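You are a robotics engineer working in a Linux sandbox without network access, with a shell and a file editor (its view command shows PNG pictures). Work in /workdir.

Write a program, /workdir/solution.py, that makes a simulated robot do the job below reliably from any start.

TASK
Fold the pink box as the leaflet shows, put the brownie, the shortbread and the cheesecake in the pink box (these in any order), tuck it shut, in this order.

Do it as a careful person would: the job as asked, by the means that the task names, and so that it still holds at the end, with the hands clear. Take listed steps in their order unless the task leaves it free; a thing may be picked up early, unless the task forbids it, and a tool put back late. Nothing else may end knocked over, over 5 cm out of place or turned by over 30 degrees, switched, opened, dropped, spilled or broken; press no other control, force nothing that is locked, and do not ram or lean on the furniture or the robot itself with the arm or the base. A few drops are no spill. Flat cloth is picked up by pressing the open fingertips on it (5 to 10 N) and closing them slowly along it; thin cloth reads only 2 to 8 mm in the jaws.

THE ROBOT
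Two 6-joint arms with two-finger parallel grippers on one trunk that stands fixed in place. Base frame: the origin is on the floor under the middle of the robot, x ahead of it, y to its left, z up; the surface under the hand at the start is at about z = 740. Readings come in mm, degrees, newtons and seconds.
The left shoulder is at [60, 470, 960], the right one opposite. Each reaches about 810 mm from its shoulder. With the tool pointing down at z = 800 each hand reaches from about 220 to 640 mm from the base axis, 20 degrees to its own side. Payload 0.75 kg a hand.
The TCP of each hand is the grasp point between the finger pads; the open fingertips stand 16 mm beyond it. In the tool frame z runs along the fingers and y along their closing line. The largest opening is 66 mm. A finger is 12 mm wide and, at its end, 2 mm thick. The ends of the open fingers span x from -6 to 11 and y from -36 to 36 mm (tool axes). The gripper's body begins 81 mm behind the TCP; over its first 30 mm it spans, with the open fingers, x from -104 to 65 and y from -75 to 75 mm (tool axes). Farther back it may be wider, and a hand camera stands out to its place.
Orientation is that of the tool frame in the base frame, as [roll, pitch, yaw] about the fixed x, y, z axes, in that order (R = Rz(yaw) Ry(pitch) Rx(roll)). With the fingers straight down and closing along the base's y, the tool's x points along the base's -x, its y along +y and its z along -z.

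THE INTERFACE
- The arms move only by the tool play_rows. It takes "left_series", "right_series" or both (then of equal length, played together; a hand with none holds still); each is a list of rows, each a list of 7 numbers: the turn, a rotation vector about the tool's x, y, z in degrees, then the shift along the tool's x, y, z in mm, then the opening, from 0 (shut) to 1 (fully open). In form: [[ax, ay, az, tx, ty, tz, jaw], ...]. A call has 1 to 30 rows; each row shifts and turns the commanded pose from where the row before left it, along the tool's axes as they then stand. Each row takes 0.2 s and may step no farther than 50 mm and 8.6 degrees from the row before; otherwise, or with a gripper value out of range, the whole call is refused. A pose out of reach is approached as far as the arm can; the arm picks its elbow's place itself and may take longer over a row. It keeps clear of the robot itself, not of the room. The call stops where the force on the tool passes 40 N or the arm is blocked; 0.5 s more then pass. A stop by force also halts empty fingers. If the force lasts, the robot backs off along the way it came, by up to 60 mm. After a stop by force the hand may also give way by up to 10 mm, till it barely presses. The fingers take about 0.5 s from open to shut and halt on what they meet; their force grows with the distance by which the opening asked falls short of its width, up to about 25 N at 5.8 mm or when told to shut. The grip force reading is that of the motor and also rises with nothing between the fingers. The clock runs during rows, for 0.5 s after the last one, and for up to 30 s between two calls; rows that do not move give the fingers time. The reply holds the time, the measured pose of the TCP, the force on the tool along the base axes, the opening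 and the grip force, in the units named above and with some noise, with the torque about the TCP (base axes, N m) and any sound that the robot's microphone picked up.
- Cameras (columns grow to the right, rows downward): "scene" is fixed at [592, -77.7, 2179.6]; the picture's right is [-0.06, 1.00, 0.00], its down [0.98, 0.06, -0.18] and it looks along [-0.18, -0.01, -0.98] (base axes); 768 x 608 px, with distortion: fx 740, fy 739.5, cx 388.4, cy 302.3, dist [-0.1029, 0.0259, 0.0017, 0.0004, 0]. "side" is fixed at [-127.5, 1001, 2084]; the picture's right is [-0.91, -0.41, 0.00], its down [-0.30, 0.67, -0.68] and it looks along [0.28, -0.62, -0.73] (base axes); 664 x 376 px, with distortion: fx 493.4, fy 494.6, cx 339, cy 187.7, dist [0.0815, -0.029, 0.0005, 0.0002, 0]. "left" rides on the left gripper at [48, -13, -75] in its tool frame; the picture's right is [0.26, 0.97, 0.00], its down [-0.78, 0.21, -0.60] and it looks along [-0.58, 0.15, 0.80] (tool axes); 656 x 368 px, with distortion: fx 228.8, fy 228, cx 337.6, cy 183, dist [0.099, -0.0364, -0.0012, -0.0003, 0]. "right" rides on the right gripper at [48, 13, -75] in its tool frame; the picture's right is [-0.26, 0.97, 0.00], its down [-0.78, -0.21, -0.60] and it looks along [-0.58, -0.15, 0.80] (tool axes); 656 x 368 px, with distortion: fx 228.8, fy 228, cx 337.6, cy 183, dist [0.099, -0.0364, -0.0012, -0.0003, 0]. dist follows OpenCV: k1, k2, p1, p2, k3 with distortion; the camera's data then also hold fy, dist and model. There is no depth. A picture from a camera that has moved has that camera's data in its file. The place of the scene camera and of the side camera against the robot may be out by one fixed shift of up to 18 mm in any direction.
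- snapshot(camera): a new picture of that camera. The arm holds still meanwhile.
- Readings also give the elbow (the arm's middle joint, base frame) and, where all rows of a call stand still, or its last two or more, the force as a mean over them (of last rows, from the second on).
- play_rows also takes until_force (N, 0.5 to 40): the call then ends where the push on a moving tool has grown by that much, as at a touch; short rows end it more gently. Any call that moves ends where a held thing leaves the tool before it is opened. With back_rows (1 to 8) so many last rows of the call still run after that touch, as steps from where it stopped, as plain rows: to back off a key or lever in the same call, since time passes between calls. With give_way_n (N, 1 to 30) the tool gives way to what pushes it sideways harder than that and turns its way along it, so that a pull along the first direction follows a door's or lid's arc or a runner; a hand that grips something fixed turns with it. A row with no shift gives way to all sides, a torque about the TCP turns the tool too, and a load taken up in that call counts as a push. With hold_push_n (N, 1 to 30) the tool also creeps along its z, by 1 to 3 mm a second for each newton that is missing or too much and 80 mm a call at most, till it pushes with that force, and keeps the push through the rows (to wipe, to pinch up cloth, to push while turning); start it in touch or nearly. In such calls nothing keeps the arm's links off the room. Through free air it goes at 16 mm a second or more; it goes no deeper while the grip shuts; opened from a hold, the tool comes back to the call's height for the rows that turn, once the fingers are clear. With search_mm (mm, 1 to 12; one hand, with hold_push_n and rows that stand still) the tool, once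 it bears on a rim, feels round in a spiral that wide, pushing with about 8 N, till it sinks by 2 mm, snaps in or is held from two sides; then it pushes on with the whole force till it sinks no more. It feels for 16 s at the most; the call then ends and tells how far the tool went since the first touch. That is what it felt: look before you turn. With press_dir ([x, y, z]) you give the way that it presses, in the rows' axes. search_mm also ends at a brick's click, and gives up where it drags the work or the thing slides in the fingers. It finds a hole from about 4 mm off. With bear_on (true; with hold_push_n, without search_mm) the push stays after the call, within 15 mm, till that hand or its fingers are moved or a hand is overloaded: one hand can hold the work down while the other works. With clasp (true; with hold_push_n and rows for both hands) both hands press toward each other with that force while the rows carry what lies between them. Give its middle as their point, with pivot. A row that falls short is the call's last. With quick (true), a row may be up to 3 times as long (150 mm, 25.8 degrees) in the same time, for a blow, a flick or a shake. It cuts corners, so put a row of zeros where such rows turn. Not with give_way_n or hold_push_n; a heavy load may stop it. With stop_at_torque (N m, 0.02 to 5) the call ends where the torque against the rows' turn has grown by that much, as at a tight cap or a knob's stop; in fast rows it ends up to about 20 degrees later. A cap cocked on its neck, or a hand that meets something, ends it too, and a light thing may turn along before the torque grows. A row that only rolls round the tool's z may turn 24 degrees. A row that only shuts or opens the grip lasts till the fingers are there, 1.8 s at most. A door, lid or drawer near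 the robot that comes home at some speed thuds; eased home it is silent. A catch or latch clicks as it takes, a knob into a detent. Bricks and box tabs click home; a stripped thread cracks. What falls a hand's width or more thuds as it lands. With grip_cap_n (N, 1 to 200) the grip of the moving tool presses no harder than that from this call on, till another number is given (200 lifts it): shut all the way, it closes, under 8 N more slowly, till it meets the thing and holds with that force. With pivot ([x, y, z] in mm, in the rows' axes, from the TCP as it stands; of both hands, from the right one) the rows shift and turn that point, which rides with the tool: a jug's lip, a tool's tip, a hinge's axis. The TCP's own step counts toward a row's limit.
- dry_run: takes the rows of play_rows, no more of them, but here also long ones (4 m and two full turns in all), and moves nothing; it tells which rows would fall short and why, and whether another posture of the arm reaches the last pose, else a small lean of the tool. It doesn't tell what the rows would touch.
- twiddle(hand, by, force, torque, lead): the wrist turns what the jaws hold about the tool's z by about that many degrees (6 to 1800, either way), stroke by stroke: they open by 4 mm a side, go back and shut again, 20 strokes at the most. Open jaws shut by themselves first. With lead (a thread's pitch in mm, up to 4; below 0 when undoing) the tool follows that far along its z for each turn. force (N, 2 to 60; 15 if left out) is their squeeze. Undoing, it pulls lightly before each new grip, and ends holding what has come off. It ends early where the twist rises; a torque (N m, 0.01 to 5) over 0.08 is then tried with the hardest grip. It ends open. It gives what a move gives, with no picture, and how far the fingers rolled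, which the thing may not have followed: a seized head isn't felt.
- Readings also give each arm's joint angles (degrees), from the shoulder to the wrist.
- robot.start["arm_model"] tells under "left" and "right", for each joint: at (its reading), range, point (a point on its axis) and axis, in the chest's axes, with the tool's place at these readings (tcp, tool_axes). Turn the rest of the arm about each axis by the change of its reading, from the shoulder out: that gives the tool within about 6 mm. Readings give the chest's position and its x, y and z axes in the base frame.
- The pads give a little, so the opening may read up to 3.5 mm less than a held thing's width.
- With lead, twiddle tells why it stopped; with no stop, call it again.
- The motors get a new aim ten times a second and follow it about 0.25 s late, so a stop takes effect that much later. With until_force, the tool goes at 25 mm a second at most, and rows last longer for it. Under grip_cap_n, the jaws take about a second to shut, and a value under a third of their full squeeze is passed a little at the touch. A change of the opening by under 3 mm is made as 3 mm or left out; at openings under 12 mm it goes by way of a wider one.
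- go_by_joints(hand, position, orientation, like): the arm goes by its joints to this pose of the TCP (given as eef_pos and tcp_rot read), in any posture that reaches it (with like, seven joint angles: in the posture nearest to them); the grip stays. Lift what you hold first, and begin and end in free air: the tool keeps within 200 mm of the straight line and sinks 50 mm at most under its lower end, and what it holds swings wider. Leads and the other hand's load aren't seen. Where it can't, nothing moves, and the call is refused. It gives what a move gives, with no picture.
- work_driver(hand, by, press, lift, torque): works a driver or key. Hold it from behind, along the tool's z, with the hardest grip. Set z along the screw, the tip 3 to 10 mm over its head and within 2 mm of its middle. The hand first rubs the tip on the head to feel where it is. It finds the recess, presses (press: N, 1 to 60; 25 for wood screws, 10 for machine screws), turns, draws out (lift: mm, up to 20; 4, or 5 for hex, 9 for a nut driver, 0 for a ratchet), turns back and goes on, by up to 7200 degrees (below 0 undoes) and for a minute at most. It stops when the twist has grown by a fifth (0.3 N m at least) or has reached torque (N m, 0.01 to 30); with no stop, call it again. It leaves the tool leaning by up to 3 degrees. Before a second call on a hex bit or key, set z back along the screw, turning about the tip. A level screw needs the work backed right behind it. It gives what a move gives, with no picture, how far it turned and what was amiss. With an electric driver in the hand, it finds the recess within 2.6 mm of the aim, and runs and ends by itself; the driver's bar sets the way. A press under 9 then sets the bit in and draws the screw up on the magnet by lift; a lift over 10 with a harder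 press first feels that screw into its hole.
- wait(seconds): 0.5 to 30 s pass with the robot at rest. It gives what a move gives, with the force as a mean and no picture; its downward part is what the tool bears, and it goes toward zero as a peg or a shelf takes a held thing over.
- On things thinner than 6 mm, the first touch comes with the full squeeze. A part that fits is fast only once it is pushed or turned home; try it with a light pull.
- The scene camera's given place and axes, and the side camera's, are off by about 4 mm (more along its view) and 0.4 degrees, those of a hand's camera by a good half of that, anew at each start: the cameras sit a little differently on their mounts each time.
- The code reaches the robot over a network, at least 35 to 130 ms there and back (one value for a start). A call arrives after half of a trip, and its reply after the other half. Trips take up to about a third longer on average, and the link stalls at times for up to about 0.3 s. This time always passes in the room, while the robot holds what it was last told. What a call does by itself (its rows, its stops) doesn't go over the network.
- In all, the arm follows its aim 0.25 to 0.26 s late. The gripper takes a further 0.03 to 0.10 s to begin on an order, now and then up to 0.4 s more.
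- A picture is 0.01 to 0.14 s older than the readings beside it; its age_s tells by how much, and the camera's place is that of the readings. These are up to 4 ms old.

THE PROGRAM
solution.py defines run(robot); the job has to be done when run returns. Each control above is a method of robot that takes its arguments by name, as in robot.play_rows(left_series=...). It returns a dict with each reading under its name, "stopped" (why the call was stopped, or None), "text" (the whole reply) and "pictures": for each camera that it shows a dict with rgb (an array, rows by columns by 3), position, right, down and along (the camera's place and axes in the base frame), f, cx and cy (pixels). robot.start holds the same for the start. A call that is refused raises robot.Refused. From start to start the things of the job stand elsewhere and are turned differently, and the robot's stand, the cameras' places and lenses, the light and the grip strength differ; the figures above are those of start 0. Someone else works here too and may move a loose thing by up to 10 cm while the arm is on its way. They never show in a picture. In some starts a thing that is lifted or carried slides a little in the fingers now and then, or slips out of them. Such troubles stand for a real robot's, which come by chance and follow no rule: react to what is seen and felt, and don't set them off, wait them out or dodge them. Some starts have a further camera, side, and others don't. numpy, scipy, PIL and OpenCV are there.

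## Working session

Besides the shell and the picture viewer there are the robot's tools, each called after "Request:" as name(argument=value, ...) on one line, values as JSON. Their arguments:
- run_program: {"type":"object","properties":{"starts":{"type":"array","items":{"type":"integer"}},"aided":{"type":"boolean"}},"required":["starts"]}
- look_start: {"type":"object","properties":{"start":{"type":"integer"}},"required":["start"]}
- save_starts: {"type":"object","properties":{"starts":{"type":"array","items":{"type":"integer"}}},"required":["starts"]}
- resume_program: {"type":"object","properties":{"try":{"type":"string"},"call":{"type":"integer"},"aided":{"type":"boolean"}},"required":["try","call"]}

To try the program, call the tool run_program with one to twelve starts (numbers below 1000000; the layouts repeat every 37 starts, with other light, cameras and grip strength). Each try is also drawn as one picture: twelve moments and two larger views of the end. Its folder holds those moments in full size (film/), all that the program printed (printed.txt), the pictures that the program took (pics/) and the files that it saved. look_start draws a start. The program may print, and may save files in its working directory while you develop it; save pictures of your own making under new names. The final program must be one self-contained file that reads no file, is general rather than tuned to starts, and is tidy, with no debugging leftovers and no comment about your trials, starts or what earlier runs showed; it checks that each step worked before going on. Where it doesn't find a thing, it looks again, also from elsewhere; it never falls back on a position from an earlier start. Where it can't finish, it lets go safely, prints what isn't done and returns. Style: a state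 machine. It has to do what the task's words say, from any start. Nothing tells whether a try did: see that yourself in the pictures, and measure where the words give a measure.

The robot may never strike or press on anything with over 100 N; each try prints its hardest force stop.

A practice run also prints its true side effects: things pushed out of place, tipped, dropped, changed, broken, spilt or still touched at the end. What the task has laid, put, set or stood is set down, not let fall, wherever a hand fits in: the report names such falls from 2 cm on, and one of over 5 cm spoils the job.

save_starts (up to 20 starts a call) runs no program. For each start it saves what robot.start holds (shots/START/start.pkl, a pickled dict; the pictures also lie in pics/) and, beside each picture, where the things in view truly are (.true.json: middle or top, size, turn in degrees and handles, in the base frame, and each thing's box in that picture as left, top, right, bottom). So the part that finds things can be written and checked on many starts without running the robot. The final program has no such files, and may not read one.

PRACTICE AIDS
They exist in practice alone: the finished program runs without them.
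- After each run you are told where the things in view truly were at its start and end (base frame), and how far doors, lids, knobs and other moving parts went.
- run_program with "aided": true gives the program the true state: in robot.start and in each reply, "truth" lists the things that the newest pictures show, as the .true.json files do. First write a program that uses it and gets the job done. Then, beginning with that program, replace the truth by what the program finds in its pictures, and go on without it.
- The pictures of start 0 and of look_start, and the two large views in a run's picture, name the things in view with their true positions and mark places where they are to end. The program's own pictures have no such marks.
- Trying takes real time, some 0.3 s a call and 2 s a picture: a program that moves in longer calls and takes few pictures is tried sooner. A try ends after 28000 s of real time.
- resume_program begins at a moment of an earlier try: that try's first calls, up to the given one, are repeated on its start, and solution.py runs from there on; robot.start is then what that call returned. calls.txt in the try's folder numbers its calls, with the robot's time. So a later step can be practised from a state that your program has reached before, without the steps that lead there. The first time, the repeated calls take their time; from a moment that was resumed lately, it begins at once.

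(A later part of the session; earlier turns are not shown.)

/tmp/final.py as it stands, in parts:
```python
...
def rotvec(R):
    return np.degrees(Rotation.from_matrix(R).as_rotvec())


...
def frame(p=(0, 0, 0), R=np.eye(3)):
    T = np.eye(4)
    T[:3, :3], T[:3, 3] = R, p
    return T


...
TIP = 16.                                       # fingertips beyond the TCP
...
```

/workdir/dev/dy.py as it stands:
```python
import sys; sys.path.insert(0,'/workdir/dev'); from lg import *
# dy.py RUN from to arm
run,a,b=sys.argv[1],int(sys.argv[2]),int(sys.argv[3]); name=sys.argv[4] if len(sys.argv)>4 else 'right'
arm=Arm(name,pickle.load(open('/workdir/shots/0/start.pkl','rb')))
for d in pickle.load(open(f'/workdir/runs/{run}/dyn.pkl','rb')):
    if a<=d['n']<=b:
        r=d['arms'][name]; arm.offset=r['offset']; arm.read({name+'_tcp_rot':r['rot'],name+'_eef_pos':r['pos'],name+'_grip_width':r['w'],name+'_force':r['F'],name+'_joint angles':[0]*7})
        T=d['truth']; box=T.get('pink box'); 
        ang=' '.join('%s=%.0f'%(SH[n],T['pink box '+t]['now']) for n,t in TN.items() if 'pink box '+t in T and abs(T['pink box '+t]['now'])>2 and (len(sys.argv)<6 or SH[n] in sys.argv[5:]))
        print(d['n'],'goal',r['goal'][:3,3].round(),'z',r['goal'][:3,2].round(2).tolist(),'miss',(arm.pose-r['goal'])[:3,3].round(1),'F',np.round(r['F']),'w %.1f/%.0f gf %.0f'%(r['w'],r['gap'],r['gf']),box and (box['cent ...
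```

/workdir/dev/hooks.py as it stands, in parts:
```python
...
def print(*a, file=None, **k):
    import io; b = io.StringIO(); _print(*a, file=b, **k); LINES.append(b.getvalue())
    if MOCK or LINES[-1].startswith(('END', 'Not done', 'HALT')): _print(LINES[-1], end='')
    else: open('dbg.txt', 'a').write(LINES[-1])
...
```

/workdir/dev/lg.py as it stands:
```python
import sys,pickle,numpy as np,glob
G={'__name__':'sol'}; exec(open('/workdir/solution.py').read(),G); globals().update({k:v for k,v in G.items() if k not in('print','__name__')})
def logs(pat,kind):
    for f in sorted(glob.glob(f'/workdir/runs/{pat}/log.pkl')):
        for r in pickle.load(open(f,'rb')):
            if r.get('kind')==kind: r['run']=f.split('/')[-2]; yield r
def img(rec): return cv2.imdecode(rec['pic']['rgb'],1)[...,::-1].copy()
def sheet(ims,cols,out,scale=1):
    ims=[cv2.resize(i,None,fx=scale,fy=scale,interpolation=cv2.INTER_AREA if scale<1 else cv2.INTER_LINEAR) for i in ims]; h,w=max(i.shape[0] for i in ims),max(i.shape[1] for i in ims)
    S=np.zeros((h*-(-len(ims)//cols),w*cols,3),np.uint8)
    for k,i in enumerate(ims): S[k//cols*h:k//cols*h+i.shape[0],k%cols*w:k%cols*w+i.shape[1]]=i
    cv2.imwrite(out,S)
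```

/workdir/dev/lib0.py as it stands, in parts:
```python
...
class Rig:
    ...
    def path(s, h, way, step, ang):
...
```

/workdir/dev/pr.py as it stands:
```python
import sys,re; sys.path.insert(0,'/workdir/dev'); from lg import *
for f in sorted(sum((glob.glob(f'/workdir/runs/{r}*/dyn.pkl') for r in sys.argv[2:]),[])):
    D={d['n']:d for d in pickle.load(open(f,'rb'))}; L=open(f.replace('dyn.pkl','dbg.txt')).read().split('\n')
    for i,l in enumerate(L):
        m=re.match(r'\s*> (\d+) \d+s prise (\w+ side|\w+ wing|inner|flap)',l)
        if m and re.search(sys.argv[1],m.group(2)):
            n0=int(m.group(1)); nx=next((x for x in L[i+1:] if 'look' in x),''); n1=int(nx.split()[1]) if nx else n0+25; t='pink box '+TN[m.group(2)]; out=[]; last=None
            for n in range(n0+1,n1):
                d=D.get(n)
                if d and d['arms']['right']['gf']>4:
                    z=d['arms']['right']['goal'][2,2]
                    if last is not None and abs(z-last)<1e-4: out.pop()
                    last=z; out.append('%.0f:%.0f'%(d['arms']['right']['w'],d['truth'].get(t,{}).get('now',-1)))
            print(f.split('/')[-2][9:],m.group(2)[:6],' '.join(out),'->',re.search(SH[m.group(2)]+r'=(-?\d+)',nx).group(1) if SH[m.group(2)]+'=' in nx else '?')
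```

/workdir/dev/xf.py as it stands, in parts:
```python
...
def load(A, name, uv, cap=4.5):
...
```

```bash
cd /workdir; for s in 69 70 71 72 73 136 75 78 87 90 91 102; do echo "## $s: $(grep -h '^Trouble' runs/101_start$s/dbg.txt | cut -c9-75 | sort | uniq -c | sed 's/  */ /g' | tr '\n' ';')"; done; python3 dev/pr.py flap 101 | awk '{print}' | head -40 | cut -c1-90
```

```text
## 69:  9 (lock the front wall): the inner wall did not roll over; 1 (put in the shortbread): the shortbread is no longer there; 1 (raise the flap): the flap slipped out of the pinch; 1 (raise the flap): the right hand missed the card; 1 (raise the near wing): the right hand missed the card;
## 70:  1 (lock the front wall): the inner wall did not roll over;
## 71:  1 (lock the front wall): the inner wall did not roll over;
## 72:  8 (lock the front wall): the inner wall did not roll over; 2 (raise the flap): the flap slipped out of the pinch; 7 (raise the flap): the right hand missed the card;
## 73:  8 (lock the front wall): the inner wall did not roll over; 1 (raise the far wing): stopped in row 2 (right hand): the force on t; 1 in drawing back: stopped in row 4 (right hand): the force on the to;
## 136: 
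## 75: 
## 78:  1 (lock the front wall): the front wall has come open; 7 (lock the front wall): the inner wall did not roll over;
## 87:  4 (lock the front wall): the inner wall did not roll over; 1 (lock the front wall): the left hand missed the card; 1 (raise the near wing): stopped in row 4 (right hand): the force on ; 1 (raise the near wing): the right hand missed the card;
## 90:  2 (lock the front wall): the inner wall did not roll over; 1 (lock the front wall): the left hand missed the card; 1 (put in the cheesecake): the cheesecake slipped out of the fingers;
## 91:  7 (lock the front wall): the inner wall did not roll over; 1 (lock the front wall): the left hand missed the card;
## 102:  11 (lock the front wall): the inner wall did not roll over; 2 (raise the far wing): the right hand missed the card; 4 (raise the flap): the right hand missed the card; 1 (raise the inner wall): stopped in row 2 (right hand): the force on; 1 (set the cakes aside): the shortbread is no longer there;
102 flap  -> 0
102 flap  -> -0
102 flap  -> 0
102 flap 52:7 -> 0
102 flap  -> 1
102 flap 58:7 -> 0
102 flap 58:6 -> 0
102 flap 58:6 -> 0
102 flap 58:7 -> 0
102 flap  -> 0
102 flap  -> 0
102 flap 58:6 -> 0
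102 flap  -> 0
102 flap  -> 1
102 flap  -> 0
102 flap  -> 0
102 flap  -> 0
102 flap 59:7 -> 1
102 flap  -> 2
136 flap 61:1 54:5 53:20 52:31 49:39 46:46 -> 24
69 flap 50:5 49:18 -> 5
69 flap 57:8 54:26 -> 12
69 flap 59:14 56:34 -> 18
69 flap 59:21 55:43 44:48 -> 31
69 flap 59:18 49:37 46:46 -> 24
70 flap 62:0 50:4 50:18 49:28 -> 24
71 flap 56:5 54:21 52:30 51:40 -> 18
71 flap 59:20 56:42 53:54 49:66 -> 37
72 flap  -> 0
72 flap 58:6 -> 3
72 flap 59:9 -> 5
72 flap 59:8 -> 6
72 flap 59:8 56:28 -> 14
72 flap  -> 7
72 flap  -> 7
72 flap 59:10 57:30 -> 16
72 flap 56:14 53:34 -> 18
72 flap  -> 8
72 flap 59:11 48:29 44:37 -> 13
73 flap 59:5 58:21 57:32 55:43 -> 33
```

```bash
cd /workdir && sed -n '/Done: turn in the far front/,/Done: lock/p' runs/101_start69/dbg.txt | cut -c1-150 | head -50;  sed -n '/Done: turn in the far front/,/Done: lock/p' runs/096_start92/dbg.txt | cut -c1-150
```

```text
Done: turn in the far front ear
    look 381 inner [ 381. -231.   92.] IW=-0 
  > 381 894s carry right far side -40 1.0 0 [ 362. -290.   90.] margin 88
    look 395 inner [ 361. -287.   90.] IW=-0 
  > 395 925s prise inner 0 -1 0 margin 65
    look 417 inner [ 362. -292.   91.] RIM=14 IW=-1 
  > 417 987s prise inner 0 -1 0 margin 66
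    look 440 inner [ 362. -303.   91.] RIM=20 IW=-0 
  > 440 1037s scoop 32 140 inner 0 -1 0 margin 19
    look 462 inner [ 357. -290.   90.] RIM=68 IW=6 ERR [-4.5 -0.6  0.2] IW=-8 q0.77/373
Done: raise the inner wall
    look 467 front [ 357. -290.   90.] FW=0 ERR [-2.1 -1.1 -0. ] IW=-8 q0.88/307
  > 467 1099s carry right far side -65 1.0 0 [433. -90.  90.] margin 18
    look 484 front [437. -87.  90.] FW=0 ERR [-0.7 -0.4 -0.1] IW=-7 q0.81/409
  > 484 1138s lock_front margin 17
Trouble (lock the front wall): the inner wall did not roll over
    look 529 front [435. -90.  89.] FW=52 IW=38 ERR [ 0.1 -0.1 -0.1] ffe=6 nfe=7 q0.85/279
  > 529 1287s carry right near side -40 -1.0 0 [ 409. -102.   90.] margin 47
    look 546 front [ 414. -102.   90.] FW=51 ERR [ 0.4 -0.1  0. ] ffe=6 nfe=7 q0.84/280
  > 546 1329s lock_front margin 17
Trouble (lock the front wall): the inner wall did not roll over
    look 581 front [419. -99.  89.] FW=51 ERR [ 0.1 -0.3 -0.1] ffe=6 nfe=8 q0.86/297
  > 581 1446s lock_front margin 17
Trouble (lock the front wall): the inner wall did not roll over
    look 614 front [428. -94.  88.] FW=51 ERR [ 0.4 -0.2  0.1] ffe=6 nfe=8 q0.85/290
  > 614 1564s lock_front margin 17
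Trouble (lock the front wall): the inner wall did not roll over
    look 650 front [427. -94.  88.] FW=52 IW=43 ERR [ 0.2 -0.2 -0.1] ffe=6 nfe=7 q0.84/277
  > 650 1684s lock_front margin 17
Trouble (lock the front wall): the inner wall did not roll over
    look 686 front [431. -91.  87.] FW=51 ERR [ 0.5 -0.4  0.1] ffe=7 nfe=8 q0.84/278
  > 686 1802s lock_front margin 17
Trouble (lock the front wall): the inner wall did not roll over
    look 721 front [439. -89.  87.] FW=52 IW=51 FS=86 NS=86 ERR [ 0.3 -0.3 -0.1] ffe=5 nfe=6 q0.83/281
  > 721 1922s carry right near side -40 -1.0 0 [ 409. -102.   90.] margin 55
    look 738 front [ 412. -102.   90.] FW=52 ERR [0.2 0.2 0.1] ffe=6 nfe=6 q0.80/275
  > 738 1964s lock_front margin 17
Trouble (lock the front wall): the inner wall did not roll over
    look 774 front [ 423. -100.   89.] FW=52 ERR [-0.  -0.2  0. ] ffe=6 nfe=7 q0.82/283
  > 774 2083s lock_front margin 17
Trouble (lock the front wall): the inner wall did not roll over
    look 810 front [418. -98.  89.] FW=53 ERR [-0.3 -0.1  0. ] ffe=7 nfe=7 q0.84/261
  > 810 2201s lock_front margin 17
Trouble (lock the front wall): the inner wall did not roll over
    look 843 front [426. -96.  88.] FW=52 ERR [ 0.3 -0.4  0.2] ffe=6 nfe=7 q0.84/285
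  > 843 2315s lock_front margin 17
   !! 885 ['heard: click, click']
    look 899 front [430. -92.  89.] FW=89 RIM=87 IW=92 FS=89 ffe=90 NS=89 nfe=90 
Done: lock the front wall
Done: turn in the far front ear
    look 275 inner [ 376. -214.   88.] IW=-0 
  > 275 668s carry right near side -40 -1.0 0 [ 362. -290.   90.] margin 17
    look 289 inner [ 359. -288.   90.] IW=-0 
  > 289 699s prise inner 0 -1 0 margin 64
    look 311 inner [ 359. -298.   90.] IW=18 
  > 311 760s scoop 32 140 inner 0 -1 8 margin 19
    look 332 inner [ 355. -293.   90.] IW=69 
Done: raise the inner wall
    look 339 front [ 356. -293.   90.] FW=1 
  > 339 833s carry right near side -40 -1.0 0 [409. -90.  90.] margin 17
    look 354 front [404. -96.  88.] FW=1 
  > 354 871s lock_front margin 17
   !! 402 ['heard: click, click']
    look 412 front [403. -94.  88.] FW=90 RIM=81 IW=98 FS=89 ffe=90 NS=89 nfe=90 
Done: lock the front wall
```

```bash
cd /workdir && sed -n '/Done: raise the far wing/,$p' runs/101_start102/dbg.txt | cut -c1-150 | head -24;  sed -n '/Done: raise the far wing/,$p' runs/101_start72/dbg.txt | cut -c1-150 | head -60
```

```text
Done: raise the far wing
    look 1176 flap [363. -40.  89.] FL=0 
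  > 1176 3137s prise flap 0 1 0 margin 71
    look 1199 flap [363. -35.  89.] FL=0 
  > 1199 3186s prise flap 0 1 0 margin 71
    look 1223 flap [364. -27.  89.] FL=-0 
  > 1223 3236s prise flap 0 1 0 margin 72
    look 1246 flap [364. -18.  89.] FL=0 
  > 1246 3284s prise flap 0 1 0 margin 73
    look 1279 flap [363. -11.  90.] FL=0 
  > 1279 3353s prise flap 0 1 0 margin 74
    look 1298 flap [365.  -6.  90.] FL=1 
  > 1298 3398s prise flap 0 1 0 margin 76
    look 1319 flap [366.  -7.  91.] FL=0 
  > 1319 3445s prise flap 0 1 0 margin 78
    look 1338 flap [369. -10.  92.] FL=0 
  > 1338 3491s prise flap 0 1 0 margin 81
    look 1358 flap [371. -11.  92.] FL=0 
  > 1358 3537s prise flap 0 1 0 margin 83
    look 1387 flap [373. -12.  93.] FL=0 
  > 1387 3601s prise flap 0 1 0 margin 87
    look 1407 flap [376.  -7.  94.] FL=0 
  > 1407 3646s prise flap 0 1 0 margin 87
    look 1424 flap [379.  -2.  95.] FL=0 
Done: raise the far wing
    look 968 flap [348. -28.  88.] FL=0 
  > 968 2598s prise flap 0 1 0 margin 54
    look 1003 flap [357. -12.  90.] FL=0 
  > 1003 2666s prise flap 0 1 0 margin 64
    look 1019 flap [363.  -9.  91.] FL=3 
  > 1019 2707s prise flap 0 1 0 margin 69
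    look 1033 flap [370.  -6.  93.] FL=5 
  > 1033 2747s prise flap 0 1 0 margin 75
    look 1055 flap [381.   2.  94.] FL=6 
  > 1055 2791s prise flap 0 1 0 margin 84
    look 1078 flap [393.  18.  96.] FL=14 
  > 1078 2838s carry right near side -40 -1.0 0 [365. -25.  90.] margin 29
Trouble (raise the flap): the right hand missed the card
    look 1095 flap [393.  18.  96.] FL=14 
  > 1095 2864s carry right near side -40 -1.0 0 [365. -25.  90.] margin 30
Trouble (raise the flap): the right hand missed the card
    look 1112 flap [410.  26.  97.] FL=14 
  > 1112 2890s carry right near side -40 -1.0 0 [365. -25.  90.] margin 34
    look 1130 flap [368. -29.  89.] FL=14 
  > 1130 2917s prise flap 0 1 0 margin 65
    look 1151 flap [369. -11.  90.] FL=7 
  > 1151 2959s prise flap 0 1 0 margin 68
    look 1172 flap [371.  14.  92.] FL=7 
  > 1172 3001s prise flap 0 1 0 margin 73
    look 1196 flap [382.  34.  93.] FL=16 
  > 1196 3048s carry right near side -40 -1.0 0 [365. -25.  90.] margin 34
Trouble (raise the flap): the right hand missed the card
    look 1213 flap [382.  34.  93.] FL=16 
  > 1213 3074s carry right near side -40 -1.0 0 [365. -25.  90.] margin 34
    look 1231 flap [374. -23.  91.] FL=16 
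  > 1231 3101s scoop 32 110 flap 0 1 0 margin 85
Trouble (raise the flap): the flap slipped out of the pinch
    look 1254 flap [373.  -6.  91.] FL=12 
  > 1254 3138s prise flap 0 1 0 margin 72
    look 1280 flap [388.  20.  92.] FL=18 
  > 1280 3188s carry right near side -40 -1.0 0 [365. -25.  90.] margin 35
Trouble (raise the flap): the right hand missed the card
    look 1297 flap [388.  20.  92.] FL=18 
  > 1297 3214s carry right near side -40 -1.0 0 [365. -25.  90.] margin 33
Trouble (raise the flap): the right hand missed the card
    look 1314 flap [403.  28.  93.] FL=18 
  > 1314 3241s carry right near side -40 -1.0 0 [365. -25.  90.] margin 35
    look 1331 flap [372. -27.  90.] FL=18 
  > 1331 3267s scoop 32 110 flap 0 1 0 margin 80
Trouble (raise the flap): the flap slipped out of the pinch
    look 1354 flap [372. -27.  90.] FL=15 
  > 1354 3304s prise flap 0 1 0 margin 68
    look 1376 flap [372.   1.  91.] FL=8 
  > 1376 3350s prise flap 0 1 0 margin 71
    look 1396 flap [382.  17.  92.] FL=13 
  > 1396 3391s carry right near side -40 -1.0 0 [365. -25.  90.] margin 34
Trouble (raise the flap): the right hand missed the card
    look 1413 flap [382.  17.  92.] FL=13 
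  > 1413 3418s carry right near side -40 -1.0 0 [365. -25.  90.] margin 35
Trouble (raise the flap): the right hand missed the card
    look 1430 flap [399.  24.  92.] FL=13 
  > 1430 3444s carry right near side -40 -1.0 0 [365. -25.  90.] margin 36
```

```bash
cd /workdir && python3 dev/dy.py 101_start72 968 1002 right FL | cut -c1-150; python3 dev/dy.py 101_start72 1079 1092 right FL | cut -c1-150; python3 - <<'E'
import pickle,numpy as np
np.set_printoptions(precision=2,suppress=True,linewidth=200)
D=pickle.load(open('/workdir/runs/101_start72/dyn.pkl','rb'))
for d in D[::70]: print(d['n'],d['arms']['right']['bias'],d['arms']['left']['bias'])
E
```

```text
969 goal [ 336. -381.  755.] z [0.0, 0.1, -0.99] miss [-14.5  20.   -6.6] F [ 1. -1.  3.] w 60.0/60 gf 0 ([345.0, -29.0, 742.0], 178.0, 0) 
970 goal [ 336. -381.  755.] z [0.0, 0.1, -0.99] miss [-10.8  19.9  -4.1] F [-0.  0. -3.] w 60.0/60 gf 0 ([345.0, -29.0, 741.0], 178.0, 0) 
971 goal [ 336. -381.  755.] z [0.0, 0.1, -0.99] miss [-6.1 16.9 -1.6] F [-1.  0. -4.] w 60.0/60 gf 0 ([345.0, -29.0, 741.0], 178.0, 0) 
972 goal [ 336. -381.  755.] z [0.0, 0.1, -0.99] miss [-2.1 14.   0.7] F [ 0.  0. -3.] w 60.0/60 gf 0 ([345.0, -29.0, 741.0], 178.0, 0) 
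973 goal [ 336. -381.  755.] z [0.0, 0.1, -0.99] miss [ 0.1 13.3  1.7] F [-1.  1. -3.] w 60.0/60 gf 0 ([345.0, -29.0, 741.0], 178.0, 0) 
974 goal [ 336. -381.  755.] z [0.0, 0.1, -0.99] miss [-0.1 11.5  1.4] F [-2. -1. -3.] w 60.0/60 gf 0 ([345.0, -29.0, 741.0], 178.0, 0) 
975 goal [ 336. -381.  755.] z [0.0, 0.1, -0.99] miss [ 1.6 11.4  2.4] F [-2. -2. -1.] w 60.0/60 gf 0 ([345.0, -29.0, 741.0], 178.0, 0) 
976 goal [ 336. -381.  755.] z [0.0, 0.1, -0.99] miss [ 0.6 10.2  0.5] F [1. 0. 2.] w 60.0/60 gf 0 ([345.0, -29.0, 741.0], 178.0, 0) 
977 goal [ 336. -381.  755.] z [0.0, 0.1, -0.99] miss [-1.2  9.5 -0. ] F [ 3.  1. -3.] w 60.0/60 gf 0 ([345.0, -29.0, 741.0], 178.0, 0) 
978 goal [ 336. -370.  742.] z [0.0, 0.05, -1.0] miss [2.4 4.8 3.1] F [-7. -7. 23.] w 60.3/60 gf 2 ([348.0, -24.0, 742.0], 178.0, 0) 
979 goal [ 336. -370.  742.] z [0.0, 0.05, -1.0] miss [2.3 5.  3. ] F [-7. -6. 21.] w 60.3/60 gf 2 ([348.0, -24.0, 742.0], 178.0, 0) 
980 goal [ 336. -370.  743.] z [-0.0, -0.01, -1.0] miss [6.2 8.6 1. ] F [-3. -2.  0.] w 46.4/45 gf 0 ([349.0, -13.0, 742.0], 178.0, 0) 
981 goal [ 336. -370.  743.] z [-0.0, -0.01, -1.0] miss [ 4.5  8.5 -1.1] F [-1. -2. 14.] w 46.4/45 gf 0 ([349.0, -13.0, 742.0], 178.0, 0) 
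982 goal [ 336. -370.  743.] z [-0.0, -0.01, -1.0] miss [ 4.5  8.4 -1.1] F [ 0. -2. 15.] w 46.4/45 gf 0 ([349.0, -13.0, 742.0], 178.0, 0) 
983 goal [ 336. -370.  743.] z [-0.0, -0.01, -1.0] miss [ 4.5  8.4 -1.1] F [-1. -2. 16.] w 46.4/45 gf 0 ([349.0, -13.0, 742.0], 178.0, 0) 
984 goal [ 336. -362.  748.] z [-0.01, -0.21, -0.98] miss [7.3 2.3 0.2] F [-8. -2. 12.] w 45.8/45 gf 0 ([350.0, -12.0, 742.0], 178.0, 0) 
985 goal [ 336. -362.  748.] z [-0.01, -0.21, -0.98] miss [7.5 2.3 0.2] F [-6. -3. 13.] w 45.8/45 gf 0 ([350.0, -12.0, 742.0], 178.0, 0) 
986 goal [ 336. -362.  748.] z [-0.01, -0.21, -0.98] miss [7.7 2.4 0.2] F [-7. -3. 12.] w 45.8/45 gf 0 ([350.0, -12.0, 742.0], 178.0, 0) 
987 goal [ 336. -362.  748.] z [-0.01, -0.21, -0.98] miss [7.8 2.4 0.2] F [-6. -2. 12.] w 45.8/45 gf 0 ([350.0, -12.0, 742.0], 178.0, 0) 
988 goal [ 336. -361.  751.] z [-0.02, -0.34, -0.94] miss [15.   1.7  1.2] F [-4. -2.  4.] w 46.1/45 gf 0 ([353.0, -12.0, 742.0], 179.0, 0) 
989 goal [ 336. -361.  751.] z [-0.02, -0.34, -0.94] miss [15.2  1.8  1.2] F [-4. -3.  4.] w 46.1/45 gf 0 ([353.0, -12.0, 742.0], 179.0, 0) 
990 goal [ 336. -361.  751.] z [-0.02, -0.34, -0.94] miss [15.3  1.8  1.2] F [-4. -2.  4.] w 46.1/45 gf 0 ([353.0, -12.0, 742.0], 179.0, 0) 
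991 goal [ 336. -361.  751.] z [-0.02, -0.34, -0.94] miss [15.4  1.9  1.2] F [-3. -3.  5.] w 46.1/45 gf 0 ([353.0, -12.0, 742.0], 179.0, 0) 
992 goal [ 337. -360.  754.] z [-0.02, -0.47, -0.88] miss [21.8  1.4  1.5] F [-3. -3.  3.] w 46.4/45 gf 0 ([354.0, -12.0, 741.0], -180.0, 0) 
993 goal [ 337. -360.  754.] z [-0.02, -0.47, -0.88] miss [21.9  1.5  1.6] F [-2. -2.  3.] w 46.4/45 gf 0 ([354.0, -12.0, 741.0], -180.0, 0) 
994 goal [ 337. -360.  754.] z [-0.02, -0.47, -0.88] miss [22.   1.6  1.6] F [-2. -2.  2.] w 46.4/45 gf 0 ([354.0, -12.0, 741.0], -180.0, 0) 
995 goal [ 337. -360.  754.] z [-0.02, -0.47, -0.88] miss [22.2  1.7  1.6] F [-2. -3.  3.] w 46.4/45 gf 0 ([354.0, -12.0, 741.0], -180.0, 0) 
996 goal [ 337. -358.  756.] z [-0.03, -0.59, -0.81] miss [27.1  2.7  3.5] F [-2. -2.  2.] w 46.4/45 gf 0 ([354.0, -12.0, 741.0], -180.0, 0) 
997 goal [ 337. -358.  756.] z [-0.03, -0.59, -0.81] miss [27.8  3.7  3.4] F [-1. -0.  1.] w 46.4/45 gf 0 ([354.0, -12.0, 741.0], -180.0, 0) 
998 goal [ 336. -368.  802.] z [-0.01, -0.31, -0.95] miss [ 17.9 -10.   10.2] F [ 3.  2. -3.] w 66.1/66 gf 0 ([354.0, -12.0, 742.0], -180.0, 0) 
999 goal [ 343. -418.  913.] z [0.0, 0.07, -1.0] miss [ -2.9 -19.   -3.7] F [ 5.  0. -1.] w 66.1/66 gf 0 ([354.0, -12.0, 742.0], -180.0, 0) 
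1001 goal [ 349. -298.  899.] z [-0.03, -0.61, -0.79] miss [ 27.6 -22.6  24.7] F [-3. -4. -1.] w 66.1/66 gf 0 ([354.0, -12.0, 742.0], -180.0, 0) 
1079 goal [306. -27. 800.] z [0.0, 0.0, -1.0] miss [ 54.1 -18.7  13.1] F [1. 0. 2.] w 30.2/30 gf 0 ([390.0, 17.0, 742.0], -174.0, 0) 
1080 goal [306. -27. 800.] z [0.0, 0.0, -1.0] miss [ 50.4 -20.3   8.4] F [ 5.  8. -2.] w 30.2/30 gf 0 ([390.0, 17.0, 742.0], -174.0, 0) 
1081 goal [306. -27. 800.] z [0.0, 0.0, -1.0] miss [ 43.4 -15.2   9.1] F [ 3.  5. -3.] w 30.2/30 gf 0 ([390.0, 17.0, 742.0], -174.0, 0) 
1082 goal [306. -27. 800.] z [0.0, 0.0, -1.0] miss [ 41.2 -14.   11.1] F [ 4.  8. -2.] w 30.2/30 gf 0 ([390.0, 17.0, 742.0], -174.0, 0) 
1083 goal [306. -27. 800.] z [0.0, 0.0, -1.0] miss [ 36.9 -13.    8. ] F [ 4.  7. -2.] w 30.2/30 gf 0 ([390.0, 17.0, 742.0], -174.0, 0) 
1084 goal [306. -27. 800.] z [0.0, 0.0, -1.0] miss [ 34.1 -13.4   6.5] F [ 3.  5. -2.] w 30.2/30 gf 0 ([390.0, 17.0, 742.0], -174.0, 0) 
1085 goal [306. -27. 800.] z [0.0, 0.0, -1.0] miss [ 31.9 -14.2   4.9] F [ 3.  5. -2.] w 30.2/30 gf 0 ([390.0, 17.0, 742.0], -174.0, 0) 
1086 goal [306. -27. 800.] z [0.0, 0.0, -1.0] miss [ 28.7 -14.8   2.7] F [1. 1. 0.] w 30.2/30 gf 0 ([390.0, 17.0, 742.0], -174.0, 0) 
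1087 goal [306. -27. 800.] z [0.0, 0.0, -1.0] miss [ 27.2 -13.    4.2] F [-4. -5.  0.] w 30.2/30 gf 0 ([390.0, 17.0, 742.0], -174.0, 0) 
1088 goal [306. -27. 768.] z [0.0, 0.0, -1.0] miss [ 27.6 -11.5   6.3] F [0. 1. 2.] w 0.0/0 gf 25 ([390.0, 17.0, 741.0], -174.0, 0) 
1089 goal [333. -38. 775.] z [0.13, -0.05, -0.99] miss [ 27.4 -12.3   9.5] F [-1. -1. -2.] w 0.0/0 gf 25 ([390.0, 17.0, 741.0], -174.0, 0) 
1090 goal [328. -36. 844.] z [0.13, -0.05, -0.99] miss [ 23.5 -12.3   5.3] F [ 0.  1. -3.] w 0.0/0 gf 25 ([390.0, 17.0, 741.0], -174.0, 0) 
1091 goal [ 433. -250.  898.] z [0.06, -0.61, -0.79] miss [ 5.6 -5.9 14.5] F [ 5.  5. -2.] w 66.1/66 gf 0 ([390.0, 17.0, 741.0], -174.0, 0) FL=14
1 [0. 0. 0. 0. 0. 0.] [0. 0. 0. 0. 0. 0.]
104 [-0.26 -0.32  0.06 -0.14 -0.13  0.06] [-0.16 -0.33  0.36 -0.11 -0.07 -0.14]
186 [ 0.12 -0.28  0.05 -0.16 -0.04  0.24] [-0.14 -0.29  0.05  0.2  -0.17 -0.03]
274 [-0.27  0.09  0.03 -0.2  -0.1   0.04] [-0.14 -0.29  0.05  0.2  -0.17 -0.03]
372 [ 0.18 -0.91  0.95  0.31 -0.48 -0.3 ] [-0.14 -0.29  0.05  0.2  -0.17 -0.03]
459 [-0.19 -1.39  1.5   0.29 -0.69 -0.22] [-0.14 -0.29  0.05  0.2  -0.17 -0.03]
541 [-0.03  0.3   0.32 -0.24  0.23 -0.33] [-0.24  0.11 -0.07  1.02 -0.02 -1.53]
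617 [ 0.19  1.52  1.04 -0.36 -0.03 -0.1 ] [-0.07  0.04 -0.17 -0.53 -0.1   0.47]
696 [ 0.19  1.95  0.52 -0.33  0.16 -0.24] [ 0.17  0.09 -0.1  -0.7  -0.2   0.84]
772 [ 0.57  3.78  1.01 -0.78  0.16 -0.32] [ 0.17 -0.17 -0.07 -1.17 -0.17  1.22]
845 [ 1.13  7.6   3.31 -1.58  0.74 -0.06] [-0.06  0.14 -0.11 -1.17 -0.23  1.23]
930 [ 0.68  7.04  2.84 -4.33  0.28  0.45] [-0.06  0.14 -0.11 -1.17 -0.23  1.23]
1012 [-0.52  6.77  0.85 -9.8   2.12  6.31] [-0.06  0.14 -0.11 -1.17 -0.23  1.23]
1097 [ 1.57  5.59  4.67 -3.93 -0.83 -0.19] [-0.06  0.14 -0.11 -1.17 -0.23  1.23]
1179 [-0.13  6.73  1.18 -7.53  2.1   4.91] [-0.06  0.14 -0.11 -1.17 -0.23  1.23]
1261 [ 0.06  6.6   0.43 -8.03 -0.53  6.36] [-0.06  0.14 -0.11 -1.17 -0.23  1.23]
1343 [-1.59  3.33 -0.23 -1.43 -4.25  2.65] [-0.06  0.14 -0.11 -1.17 -0.23  1.23]
1425 [ 1.31  5.4   4.41  0.52 -0.17 -2.65] [-0.06  0.14 -0.11 -1.17 -0.23  1.23]
```

```bash
cd /workdir && grep -nE 'lock_front|Trouble|!!' runs/101_start72/dbg.txt | head -22 | cut -c1-100; cat dev/dy.py; python3 - <<'E'
import sys; sys.path.insert(0,'dev')
from lg import *
np.set_printoptions(precision=2,suppress=True,linewidth=200)
D=pickle.load(open('/workdir/runs/101_start72/dyn.pkl','rb'))
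for d in D:
    if 765<=d['n']<=850:
        a=d['arms']['right']; R=Rotation.from_euler('xyz',a['rot'],degrees=True).as_matrix(); rd=frame(a['pos'],R)@frame(TIP*Z)
        key=(tuple(a['goal'][:3,3].round()),tuple(np.round(a['force'])),tuple(a['bias'].round(2)))
        if key!=globals().get('last'): print(d['n'],a['goal'][:3,3].round(),np.round(a['force']),'rd-motors',(rd-a['motors'])[:3,3].round(1),rotvec(rd[:3,:3]@a['motors'][:3,:3].T).round(1),'F',np.round(a['F']),'b',a['bias'][1:3])
        last=key
E
```

```text
75:  > 493 1176s lock_front margin 17
76:Trouble (lock the front wall): the inner wall did not roll over
78:  > 538 1321s lock_front margin 17
79:Trouble (lock the front wall): the inner wall did not roll over
83:  > 590 1480s lock_front margin 17
84:Trouble (lock the front wall): the inner wall did not roll over
86:  > 624 1596s lock_front margin 17
87:Trouble (lock the front wall): the inner wall did not roll over
89:  > 660 1712s lock_front margin 17
90:Trouble (lock the front wall): the inner wall did not roll over
92:  > 692 1824s lock_front margin 16
93:Trouble (lock the front wall): the inner wall did not roll over
95:  > 724 1937s lock_front margin 17
96:Trouble (lock the front wall): the inner wall did not roll over
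98:  > 759 2052s lock_front margin 17
99:Trouble (lock the front wall): the inner wall did not roll over
101:  > 796 2170s lock_front margin 17
102:   !! 840 ['heard: click, click']
129:Trouble (raise the flap): the right hand missed the card
132:Trouble (raise the flap): the right hand missed the card
143:Trouble (raise the flap): the right hand missed the card
148:Trouble (raise the flap): the flap slipped out of the pinch
import sys; sys.path.insert(0,'/workdir/dev'); from lg import *
# dy.py RUN from to arm
run,a,b=sys.argv[1],int(sys.argv[2]),int(sys.argv[3]); name=sys.argv[4] if len(sys.argv)>4 else 'right'
arm=Arm(name,pickle.load(open('/workdir/shots/0/start.pkl','rb')))
for d in pickle.load(open(f'/workdir/runs/{run}/dyn.pkl','rb')):
    if a<=d['n']<=b:
        r=d['arms'][name]; arm.offset=r['offset']; arm.read({name+'_tcp_rot':r['rot'],name+'_eef_pos':r['pos'],name+'_grip_width':r['w'],name+'_force':r['F'],name+'_joint angles':[0]*7})
        T=d['truth']; box=T.get('pink box'); 
        ang=' '.join('%s=%.0f'%(SH[n],T['pink box '+t]['now']) for n,t in TN.items() if 'pink box '+t in T and abs(T['pink box '+t]['now'])>2 and (len(sys.argv)<6 or SH[n] in sys.argv[5:]))
        print(d['n'],'goal',r['goal'][:3,3].round(),'z',r['goal'][:3,2].round(2).tolist(),'miss',(arm.pose-r['goal'])[:3,3].round(1),'F',np.round(r['F']),'w %.1f/%.0f gf %.0f'%(r['w'],r['gap'],r['gf']),box and (box['centre'],box['yaw'],box['tilt']),ang)
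765 [ 438. -119.  759.] [0. 0. 0.] rd-motors [22.   9.4 33. ] [ 2.8 -3.3 -1.5] F [ 3.  1. -2.] b [3.78 1.01]
766 [ 438. -119.  747.] [  0.   0. -16.] rd-motors [32.8 19.5 53.3] [ 4.9 -5.2 -1.8] F [-0. -0. 11.] b [3.78 1.01]
788 [ 439. -119.  746.] [0. 0. 0.] rd-motors [31.  16.5 49.2] [ 4.7 -4.8 -2.2] F [ 1.  0. -3.] b [3.78 1.01]
789 [ 436. -137.  812.] [0. 0. 0.] rd-motors [19.7 12.3 47.7] [ 4.8 -5.  -1.4] F [-1.  0. -4.] b [3.78 1.01]
790 [ 284. -480. 1000.] [0. 0. 0.] rd-motors [-4.9  3.2  8.6] [ 6.3 -6.5 -1.8] F [3. 0. 1.] b [3.78 1.01]
798 [ 438. -123.  759.] [0. 0. 0.] rd-motors [32.9 14.4 63.6] [ 5.5 -5.8 -2.6] F [-4. -4.  2.] b [3.78 1.01]
799 [ 438. -123.  759.] [0. 0. 0.] rd-motors [39.  20.3 66.3] [ 6.  -6.9 -2.2] F [ 1. -1.  3.] b [4.38 1.11]
800 [ 438. -123.  759.] [0. 0. 0.] rd-motors [39.7 21.4 65.5] [ 6.  -6.8 -2.3] F [ 1. -0.  2.] b [4.98 1.37]
801 [ 438. -123.  759.] [0. 0. 0.] rd-motors [39.4 22.1 63.6] [ 6.  -6.7 -2.3] F [-1. -0.  2.] b [5.57 1.5 ]
802 [ 438. -123.  759.] [0. 0. 0.] rd-motors [39.5 23.  63.8] [ 6.1 -6.7 -2.3] F [1. 1. 3.] b [5.7  1.57]
803 [ 438. -123.  747.] [  0.   0. -16.] rd-motors [45.3 27.2 70.5] [ 6.6 -7.3 -2.4] F [-3. -2.  9.] b [5.7  1.57]
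825 [ 438. -123.  761.] [0. 0. 0.] rd-motors [42.7 26.2 72.5] [ 7.  -7.9 -2.4] F [ 4.  3. -3.] b [5.7  1.57]
826 [ 438. -123.  842.] [0. 0. 0.] rd-motors [27.4 13.4 69.2] [ 6.5 -7.3 -2.5] F [-0. -0. -4.] b [5.7  1.57]
827 [458. -74. 845.] [0. 0. 0.] rd-motors [36.7 19.5 95.3] [ 7.6 -9.1 -2.3] F [0. 1. 3.] b [5.7  1.57]
828 [458. -74. 845.] [0. 0. 0.] rd-motors [36.3 20.  92.8] [ 7.7 -8.6 -2.1] F [-4. -2.  2.] b [6.3  1.71]
829 [458. -74. 845.] [0. 0. 0.] rd-motors [39.3 21.1 94.6] [ 7.8 -9.1 -2.3] F [1. 2. 1.] b [6.9 1.8]
830 [458. -74. 845.] [0. 0. 0.] rd-motors [40.7 22.1 93.6] [ 7.8 -9.3 -2.4] F [0. 0. 1.] b [7.39 1.88]
831 [458. -74. 845.] [0. 0. 0.] rd-motors [40.5 21.6 92.4] [ 7.8 -9.2 -2.3] F [-0.  1.  2.] b [7.53 1.95]
832 [460.  -4. 820.] [0. 0. 0.] rd-motors [43.1 20.3 99.5] [ 7.3 -8.5 -2.5] F [-5. -3.  2.] b [7.53 1.95]
833 [461.  11. 810.] [0. 0. 0.] rd-motors [ 50.4  19.7 101.7] [ 7.5 -8.4 -3. ] F [-4. -4.  4.] b [7.53 1.95]
834 [461.  11. 810.] [0. 0. 0.] rd-motors [ 55.4  22.5 103. ] [ 7.3 -9.2 -3. ] F [2. 1. 1.] b [7.57 2.2 ]
835 [461.  11. 810.] [0. 0. 0.] rd-motors [ 54.9  21.9 100. ] [ 7.  -8.6 -3.3] F [2. 1. 0.] b [7.58 2.8 ]
836 [461.  11. 810.] [0. 0. 0.] rd-motors [ 54.7  22.8 101.3] [ 7.5 -8.7 -3. ] F [1. 0. 1.] b [7.6  3.06]
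837 [461.  11. 810.] [0. 0. 0.] rd-motors [ 55.3  23.  101.4] [ 7.7 -8.9 -3. ] F [3. 1. 1.] b [7.6  3.31]
838 [461.  11. 797.] [  0.   0. -10.] rd-motors [ 60.   29.9 111.7] [ 8.4 -9.1 -3.3] F [-5. -4. 10.] b [7.6  3.31]
839 [461.  11. 792.] [  0.   0. -28.] rd-motors [ 71.7  41.9 135.4] [ 11.1 -10.1  -3.7] F [-2. -4. 20.] b [7.6  3.31]
844 [461.  11. 791.] [  0.   0. -33.] rd-motors [ 76.6  47.7 143.4] [ 12.2 -10.7  -4.1] F [-3. -5. 26.] b [7.6  3.31]
847 [461.  11. 820.] [0. 0. 0.] rd-motors [48.7 21.  86.6] [ 6.7 -8.1 -2.6] F [ 5.  4. -4.] b [7.6  3.31]
848 [ 284. -480. 1000.] [0. 0. 0.] rd-motors [-2.7  6.1 12.6] [ 8.2 -9.3 -2.9] F [1. 0. 2.] b [7.6  3.31]
```

```bash
cd /workdir && cat > dev/sy.py <<'E'
import sys; sys.path.insert(0,'/workdir/dev')
from lg import *
np.set_printoptions(precision=1,suppress=True,linewidth=200)
def off(a):
    R=Rotation.from_euler('xyz',a['rot'],degrees=True).as_matrix(); rd=frame(a['pos'],R)@frame(TIP*Z)
    return (rd-a['motors'])[:3,3], rotvec(rd[:3,:3]@a['motors'][:3,:3].T)
run=sys.argv[1]; D=pickle.load(open(f'/workdir/runs/{run}/dyn.pkl','rb'))
S={int(l.split()[1]):' '.join(l.split()[3:6]) for l in open(f'/workdir/runs/{run}/dbg.txt') if l.startswith('  >')}
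name=sys.argv[2]; lo,hi=(int(sys.argv[3]),int(sys.argv[4])) if len(sys.argv)>3 else (0,0)
last=None
for d in D:
    a=d['arms'][name]; p,r=off(a)
    if hi:
        key=(tuple(a['goal'][:3,3].round()),tuple(np.round(a['force'])))
        if lo<=d['n']<=hi and key!=last: print(d['n'],a['goal'][:3,3].round(),np.round(a['force']),p,r,'F',np.round(a['F']),'w',a['w'])
        last=key
    elif d['n']-1 in S and a['goal'][2,3]<990: print(d['n'],S[d['n']-1],p,r,'bias',a['bias'])
E
python3 dev/sy.py 101_start75 right
```

```text
83 drag (-50, -15) [3.9 5.2 4.5] [ 0.2 -1.   0. ] bias [0. 0. 0. 0. 0. 0.]
126 drag (-50, -15) [ 1.2 -3.4 -5.4] [-0.8  0.2 -0.1] bias [ 0.1  0.1  0.3  0.2 -0.3 -0.1]
141 prise far side [4.9 0.2 6.3] [ 0.4 -0.9  0.2] bias [-0.1 -0.5  0.2  0.5 -0.2 -0.4]
160 scoop 43 140 [0.9 3.5 5.3] [ 0.3 -0.3  0.7] bias [ 0.   0.   0.   0.3 -0.1 -0. ]
187 carry right far [4.1 0.1 6.5] [ 0.2 -1.  -0.1] bias [ 0.  -0.2  0.8  0.1 -0.4  0. ]
200 prise near side [3.1 3.8 6. ] [ 0.3 -0.8  0.1] bias [-0.2  0.1 -0.1  0.1 -0.1  0. ]
241 carry right near [3.2 2.5 6.2] [ 0.5 -0.9  0.7] bias [ 0.5  0.4  0.1  0.3 -0.2  0.1]
253 turn_ear far back [-1.   0.7  4.3] [ 0.3  0.1 -0.1] bias [ 0.3  0.3 -0.2  0.3  0.1  0.2]
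273 turn_ear near back [ 5.3 -0.9  5.3] [ 0.6 -0.9  0. ] bias [-0.2 -0.4  0.5 -0.2 -0.3  0.3]
295 turn_ear near front [ 5.5 -0.9  3.7] [ 0.3 -1.  -0.5] bias [ 0.9  0.2  0.3 -0.1 -0.1  1.2]
317 turn_ear far front [-0.7  0.6  1.5] [-0.3 -0.1  0.2] bias [-0.1 -0.2 -0.2  0.9  0.1 -0.3]
336 carry right far [ 2.3 -0.6 -8.8] [-0.7  0.6  0.1] bias [-0.1 -0.3  0.   0.7 -0.1 -0.2]
351 prise inner 0 [4.8 1.2 4.8] [ 0.3 -0.9  0.5] bias [ 0.5 -0.6  0.4 -0.1 -0.2  0.6]
373 scoop 32 140 [ 3.4 -3.8 -1.6] [-0.5 -0.2 -0.6] bias [ 0.2 -0.2  0.1  0.5  0.2  0.1]
400 carry right far [ 1.2 -3.   2.9] [ 0.4 -0.6 -0.3] bias [-0.2 -0.4 -0.4  0.4  0.1 -0.1]
480 carry right near [1.9 1.1 3.9] [ 0.2 -0.8  0.5] bias [ 0.1 -0.3 -0.3  0.3  0.1  0.1]
495 prise far wing [ 3.5 -0.6  3.6] [ 0.4 -0.5 -0. ] bias [ 0.1 -0.3 -0.1  0.5 -0.  -0.3]
514 prise far wing [ 3.8 -2.5  3.9] [ 0.5 -0.6 -0. ] bias [ 0.1 -0.2 -0.2  0.1 -0.   0.1]
531 scoop 32 138 [0.8 1.9 1.4] [ 0.1 -0.5  0.7] bias [ 0.1 -0.2 -0.2  0.1 -0.   0.1]
549 flatten far wing [ 3.5 -2.   4.1] [ 0.5 -0.3  0.2] bias [ 0.2 -0.6 -0.2  0.1 -0.   0.3]
574 prise flap 0 [ 3.6 -2.5  1.8] [ 0.5 -0.6 -0. ] bias [ 0.3  0.2 -0.6  0.   0.2  0.2]
598 scoop 32 110 [ 4.2 -3.1  2.1] [ 0.4 -0.6 -0.6] bias [ 0.5  0.1 -0.4 -0.7  0.2  1.1]
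619 carry right far [ 2.3 -6.8 -3.4] [-0.6  0.4 -0.6] bias [ 0.7 -0.4 -0.1 -1.   0.1  1.5]
634 prise near wing [-1.2  0.2  1.7] [ 0.1 -0.2  0. ] bias [ 0.1 -0.9 -0.1  0.1 -0.1  0.3]
653 scoop 32 138 [-1.3 -2.2 -0.2] [-0.5  0.2  0.4] bias [ 0.  -0.3 -0.3  0.4  0.3 -0.3]
670 flatten near wing [ 3.6 -1.9  1.1] [ 0.2 -0.4 -0.7] bias [ 0.1 -0.4 -0.2  2.   0.2 -1.8]
695 carry right near [ 3.7 -3.1 -0.7] [-0.1 -0.4 -1. ] bias [ 0.2 -0.4 -0.4  0.2  0.6  0.2]
```

```bash
cd /workdir && python3 - <<'E'
import sys; sys.path.insert(0,'dev')
from lg import *
np.set_printoptions(precision=1,suppress=True,linewidth=200)
D=pickle.load(open('/workdir/runs/101_start72/dyn.pkl','rb'))
def off(a):
    R=Rotation.from_euler('xyz',a['rot'],degrees=True).as_matrix(); rd=frame(a['pos'],R)@frame(TIP*Z)
    return (rd-a['motors'])[:3,3], rotvec(rd[:3,:3]@a['motors'][:3,:3].T)
for d in D:
    if 541<=d['n']<=568:
        a=d['arms']['right']; l=d['arms']['left']
        print(d['n'],'%.0f'%d['t'],'R',a['goal'][:3,3].round(),np.round(a['force'][2]),*off(a),'Fz',round(a['F'][2]),'w',a['w'],'| L',l['goal'][:3,3].round(),*off(l),'w %.1f/%.0f'%(l['w'],l['gap']))
E
sed -n 560,568p runs/101_start72/calls.txt
```

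```text
541 1335 R [ 461. -127.  759.] 0.0 [16.   8.4 27.7] [ 2.3 -2.6 -0.7] Fz 2 w 33.1 | L [ 284.  480. 1000.] [-0.9 -1.4 -2.3] [-1.4 -0.1 -0.6] w 65.5/66
542 1336 R [ 461. -127.  759.] 0.0 [16.8  8.1 27.4] [ 2.3 -2.8 -0.4] Fz 3 w 33.1 | L [ 284.  480. 1000.] [-1.  -1.4 -2.3] [-1.4 -0.1 -0.6] w 65.5/66
543 1337 R [ 461. -127.  759.] 0.0 [16.4  9.  26.9] [ 2.2 -2.9 -0.6] Fz 2 w 33.1 | L [ 284.  480. 1000.] [-1.  -1.3 -2.4] [-1.4 -0.1 -0.5] w 65.5/66
544 1338 R [ 461. -127.  759.] 0.0 [13.8 11.1 26.3] [ 2.1 -2.7 -0.5] Fz 3 w 33.1 | L [ 284.  480. 1000.] [-1.1 -1.3 -2.4] [-1.4 -0.1 -0.5] w 65.5/66
545 1340 R [ 461. -127.  747.] -16.0 [18.4 15.5 35.1] [ 3.  -3.4 -0.6] Fz 9 w 33.1 | L [ 284.  480. 1000.] [-1.2 -1.2 -2.4] [-1.4 -0.1 -0.5] w 65.5/66
546 1341 R [ 461. -127.  747.] -16.0 [23.6 19.6 42.5] [ 3.8 -4.3 -0.9] Fz 17 w 33.1 | L [ 284.  480. 1000.] [-1.2 -1.2 -2.5] [-1.4 -0.  -0.5] w 65.5/66
547 1346 R [ 461. -127.  747.] -16.0 [23.6 19.6 42.5] [ 3.9 -4.4 -0.9] Fz 18 w 33.1 | L [375.  38. 807.] [-0.2  2.7  2.5] [-0.1 -0.3  0.1] w 65.5/66
548 1347 R [ 461. -127.  747.] -16.0 [23.6 19.6 42.5] [ 3.9 -4.4 -0.9] Fz 16 w 33.1 | L [375.  38. 807.] [0.3 2.6 1.6] [-0.2 -0.   0.4] w 65.5/66
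549 1348 R [ 461. -127.  747.] -16.0 [23.6 19.6 42.5] [ 3.9 -4.4 -0.9] Fz 17 w 33.1 | L [375.  38. 807.] [-0.2  3.   0.7] [-0.2  0.3  0.1] w 65.5/66
550 1349 R [ 461. -127.  747.] -16.0 [23.6 19.6 42.5] [ 3.9 -4.4 -0.9] Fz 16 w 33.1 | L [375.  38. 807.] [ 2.8 -0.9  4.3] [-0.5 -0.1  0.1] w 65.5/66
551 1353 R [ 461. -127.  747.] -16.0 [23.6 19.5 42.5] [ 3.9 -4.4 -0.8] Fz 17 w 33.1 | L [374. -22. 809.] [5.5 7.6 2.6] [-0.1  0.1  0.7] w 65.8/66
552 1355 R [ 461. -127.  747.] -16.0 [23.6 19.5 42.5] [ 3.9 -4.4 -0.8] Fz 16 w 33.1 | L [374. -16. 804.] [2.1 3.2 4.8] [ 0.1 -0.   0.3] w 65.8/66
553 1361 R [ 461. -127.  747.] -16.0 [23.6 19.5 42.5] [ 3.9 -4.4 -0.8] Fz 17 w 33.1 | L [374.  -9. 772.] [6.3 2.2 8.2] [-0.5 -0.5  0.5] w 22.3/24
554 1366 R [ 461. -127.  747.] -16.0 [23.6 19.4 42.5] [ 3.9 -4.4 -0.8] Fz 17 w 33.1 | L [374.  -9. 772.] [6.3 2.  8.2] [-0.4 -0.6  0.4] w 22.3/24
555 1369 R [ 461. -127.  747.] -16.0 [23.6 19.5 42.5] [ 3.9 -4.4 -0.8] Fz 16 w 33.1 | L [374.  -3. 772.] [ 2.2 -4.8  7.2] [-1.5 -0.3  0.5] w 17.1/0
556 1377 R [ 461. -127.  747.] -16.0 [23.6 19.5 42.5] [ 3.9 -4.4 -0.8] Fz 17 w 33.1 | L [374.  -3. 772.] [ 2.3 -4.4  7.3] [-1.3 -0.3  0.5] w 16.8/0
557 1380 R [ 461. -127.  747.] -16.0 [23.6 19.5 42.5] [ 3.9 -4.4 -0.8] Fz 17 w 33.1 | L [374.  -3. 772.] [ 2.2 -4.4  7.5] [-1.4 -0.2  0.8] w 16.8/0
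558 1389 R [ 461. -127.  747.] -16.0 [23.6 19.4 42.5] [ 3.9 -4.4 -0.8] Fz 16 w 33.1 | L [374.  -3. 772.] [ 2.2 -4.4  7.5] [-1.5 -0.1  0.9] w 16.2/0
559 1391 R [ 461. -127.  747.] -16.0 [23.7 19.4 42.4] [ 3.9 -4.4 -0.8] Fz 16 w 33.1 | L [374.  -3. 772.] [ 2.3 -4.7  7.6] [-1.5 -0.2  0.8] w 16.8/0
560 1400 R [ 461. -127.  747.] -16.0 [23.7 19.3 42.5] [ 3.9 -4.5 -0.9] Fz 16 w 33.1 | L [374.  -3. 772.] [ 2.4 -4.5  7.7] [-1.6 -0.2  0.9] w 16.2/0
561 1402 R [ 461. -127.  747.] -16.0 [23.8 19.2 42.4] [ 3.9 -4.5 -0.9] Fz 16 w 33.1 | L [374.  -3. 772.] [ 2.2 -4.5  8.4] [-1.5 -0.3  0.7] w 16.2/0
562 1410 R [ 461. -127.  747.] -16.0 [23.9 19.1 42.4] [ 3.9 -4.5 -0.9] Fz 16 w 33.1 | L [374.  -3. 772.] [ 2.3 -4.5  8.4] [-1.6 -0.4  0.7] w 15.7/0
563 1413 R [ 461. -127.  747.] -16.0 [23.9 19.1 42.4] [ 3.9 -4.5 -0.9] Fz 16 w 33.1 | L [374.  -3. 772.] [ 1.7 -4.3 10.7] [-1.3 -0.1  0.9] w 15.4/0
564 1416 R [ 461. -127.  747.] -16.0 [23.8 19.2 42.5] [ 3.9 -4.5 -0.9] Fz 17 w 33.1 | L [374. -19. 842.] [-2.4  0.6 -8.1] [0.5 0.6 0.1] w 66.1/66
565 1417 R [ 460. -127.  745.] 0.0 [14.9 10.6 26.7] [ 2.1 -2.6 -0.2] Fz 5 w 54.5 | L [374. -19. 842.] [-2.3  0.8 -7.9] [0.5 0.6 0.1] w 66.1/66
566 1420 R [ 458. -145.  811.] 0.0 [1.3 5.7 8.9] [ 1.1 -0.9  0.4] Fz -3 w 54.8 | L [374. -19. 842.] [-2.3  1.  -7.7] [0.5 0.6 0.1] w 66.1/66
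567 1425 R [ 284. -480. 1000.] 0.0 [-1.   4.4  1.6] [ 2.8 -2.5 -0.3] Fz 2 w 65.8 | L [374. -19. 842.] [-2.3  1.4 -7.1] [0.5 0.6 0.1] w 66.1/66
568 1429 R [ 284. -480. 1000.] 0.0 [-1.5  4.2  1.2] [ 2.7 -2.4 -0.4] Fz 1 w 65.8 | L [408. -14. 878.] [-2.7 -1.2  2. ] [-0.1  0.  -0.6] w 66.1/66
560 1399.6 s wait
561 1401.8 s play_rows
562 1410.3 s wait
563 1412.7 s play_rows
564 1415.6 s play_rows
565 1417.2 s play_rows
566 1419.8 s play_rows
567 1424.6 s play_rows
568 1429.0 s play_rows
```

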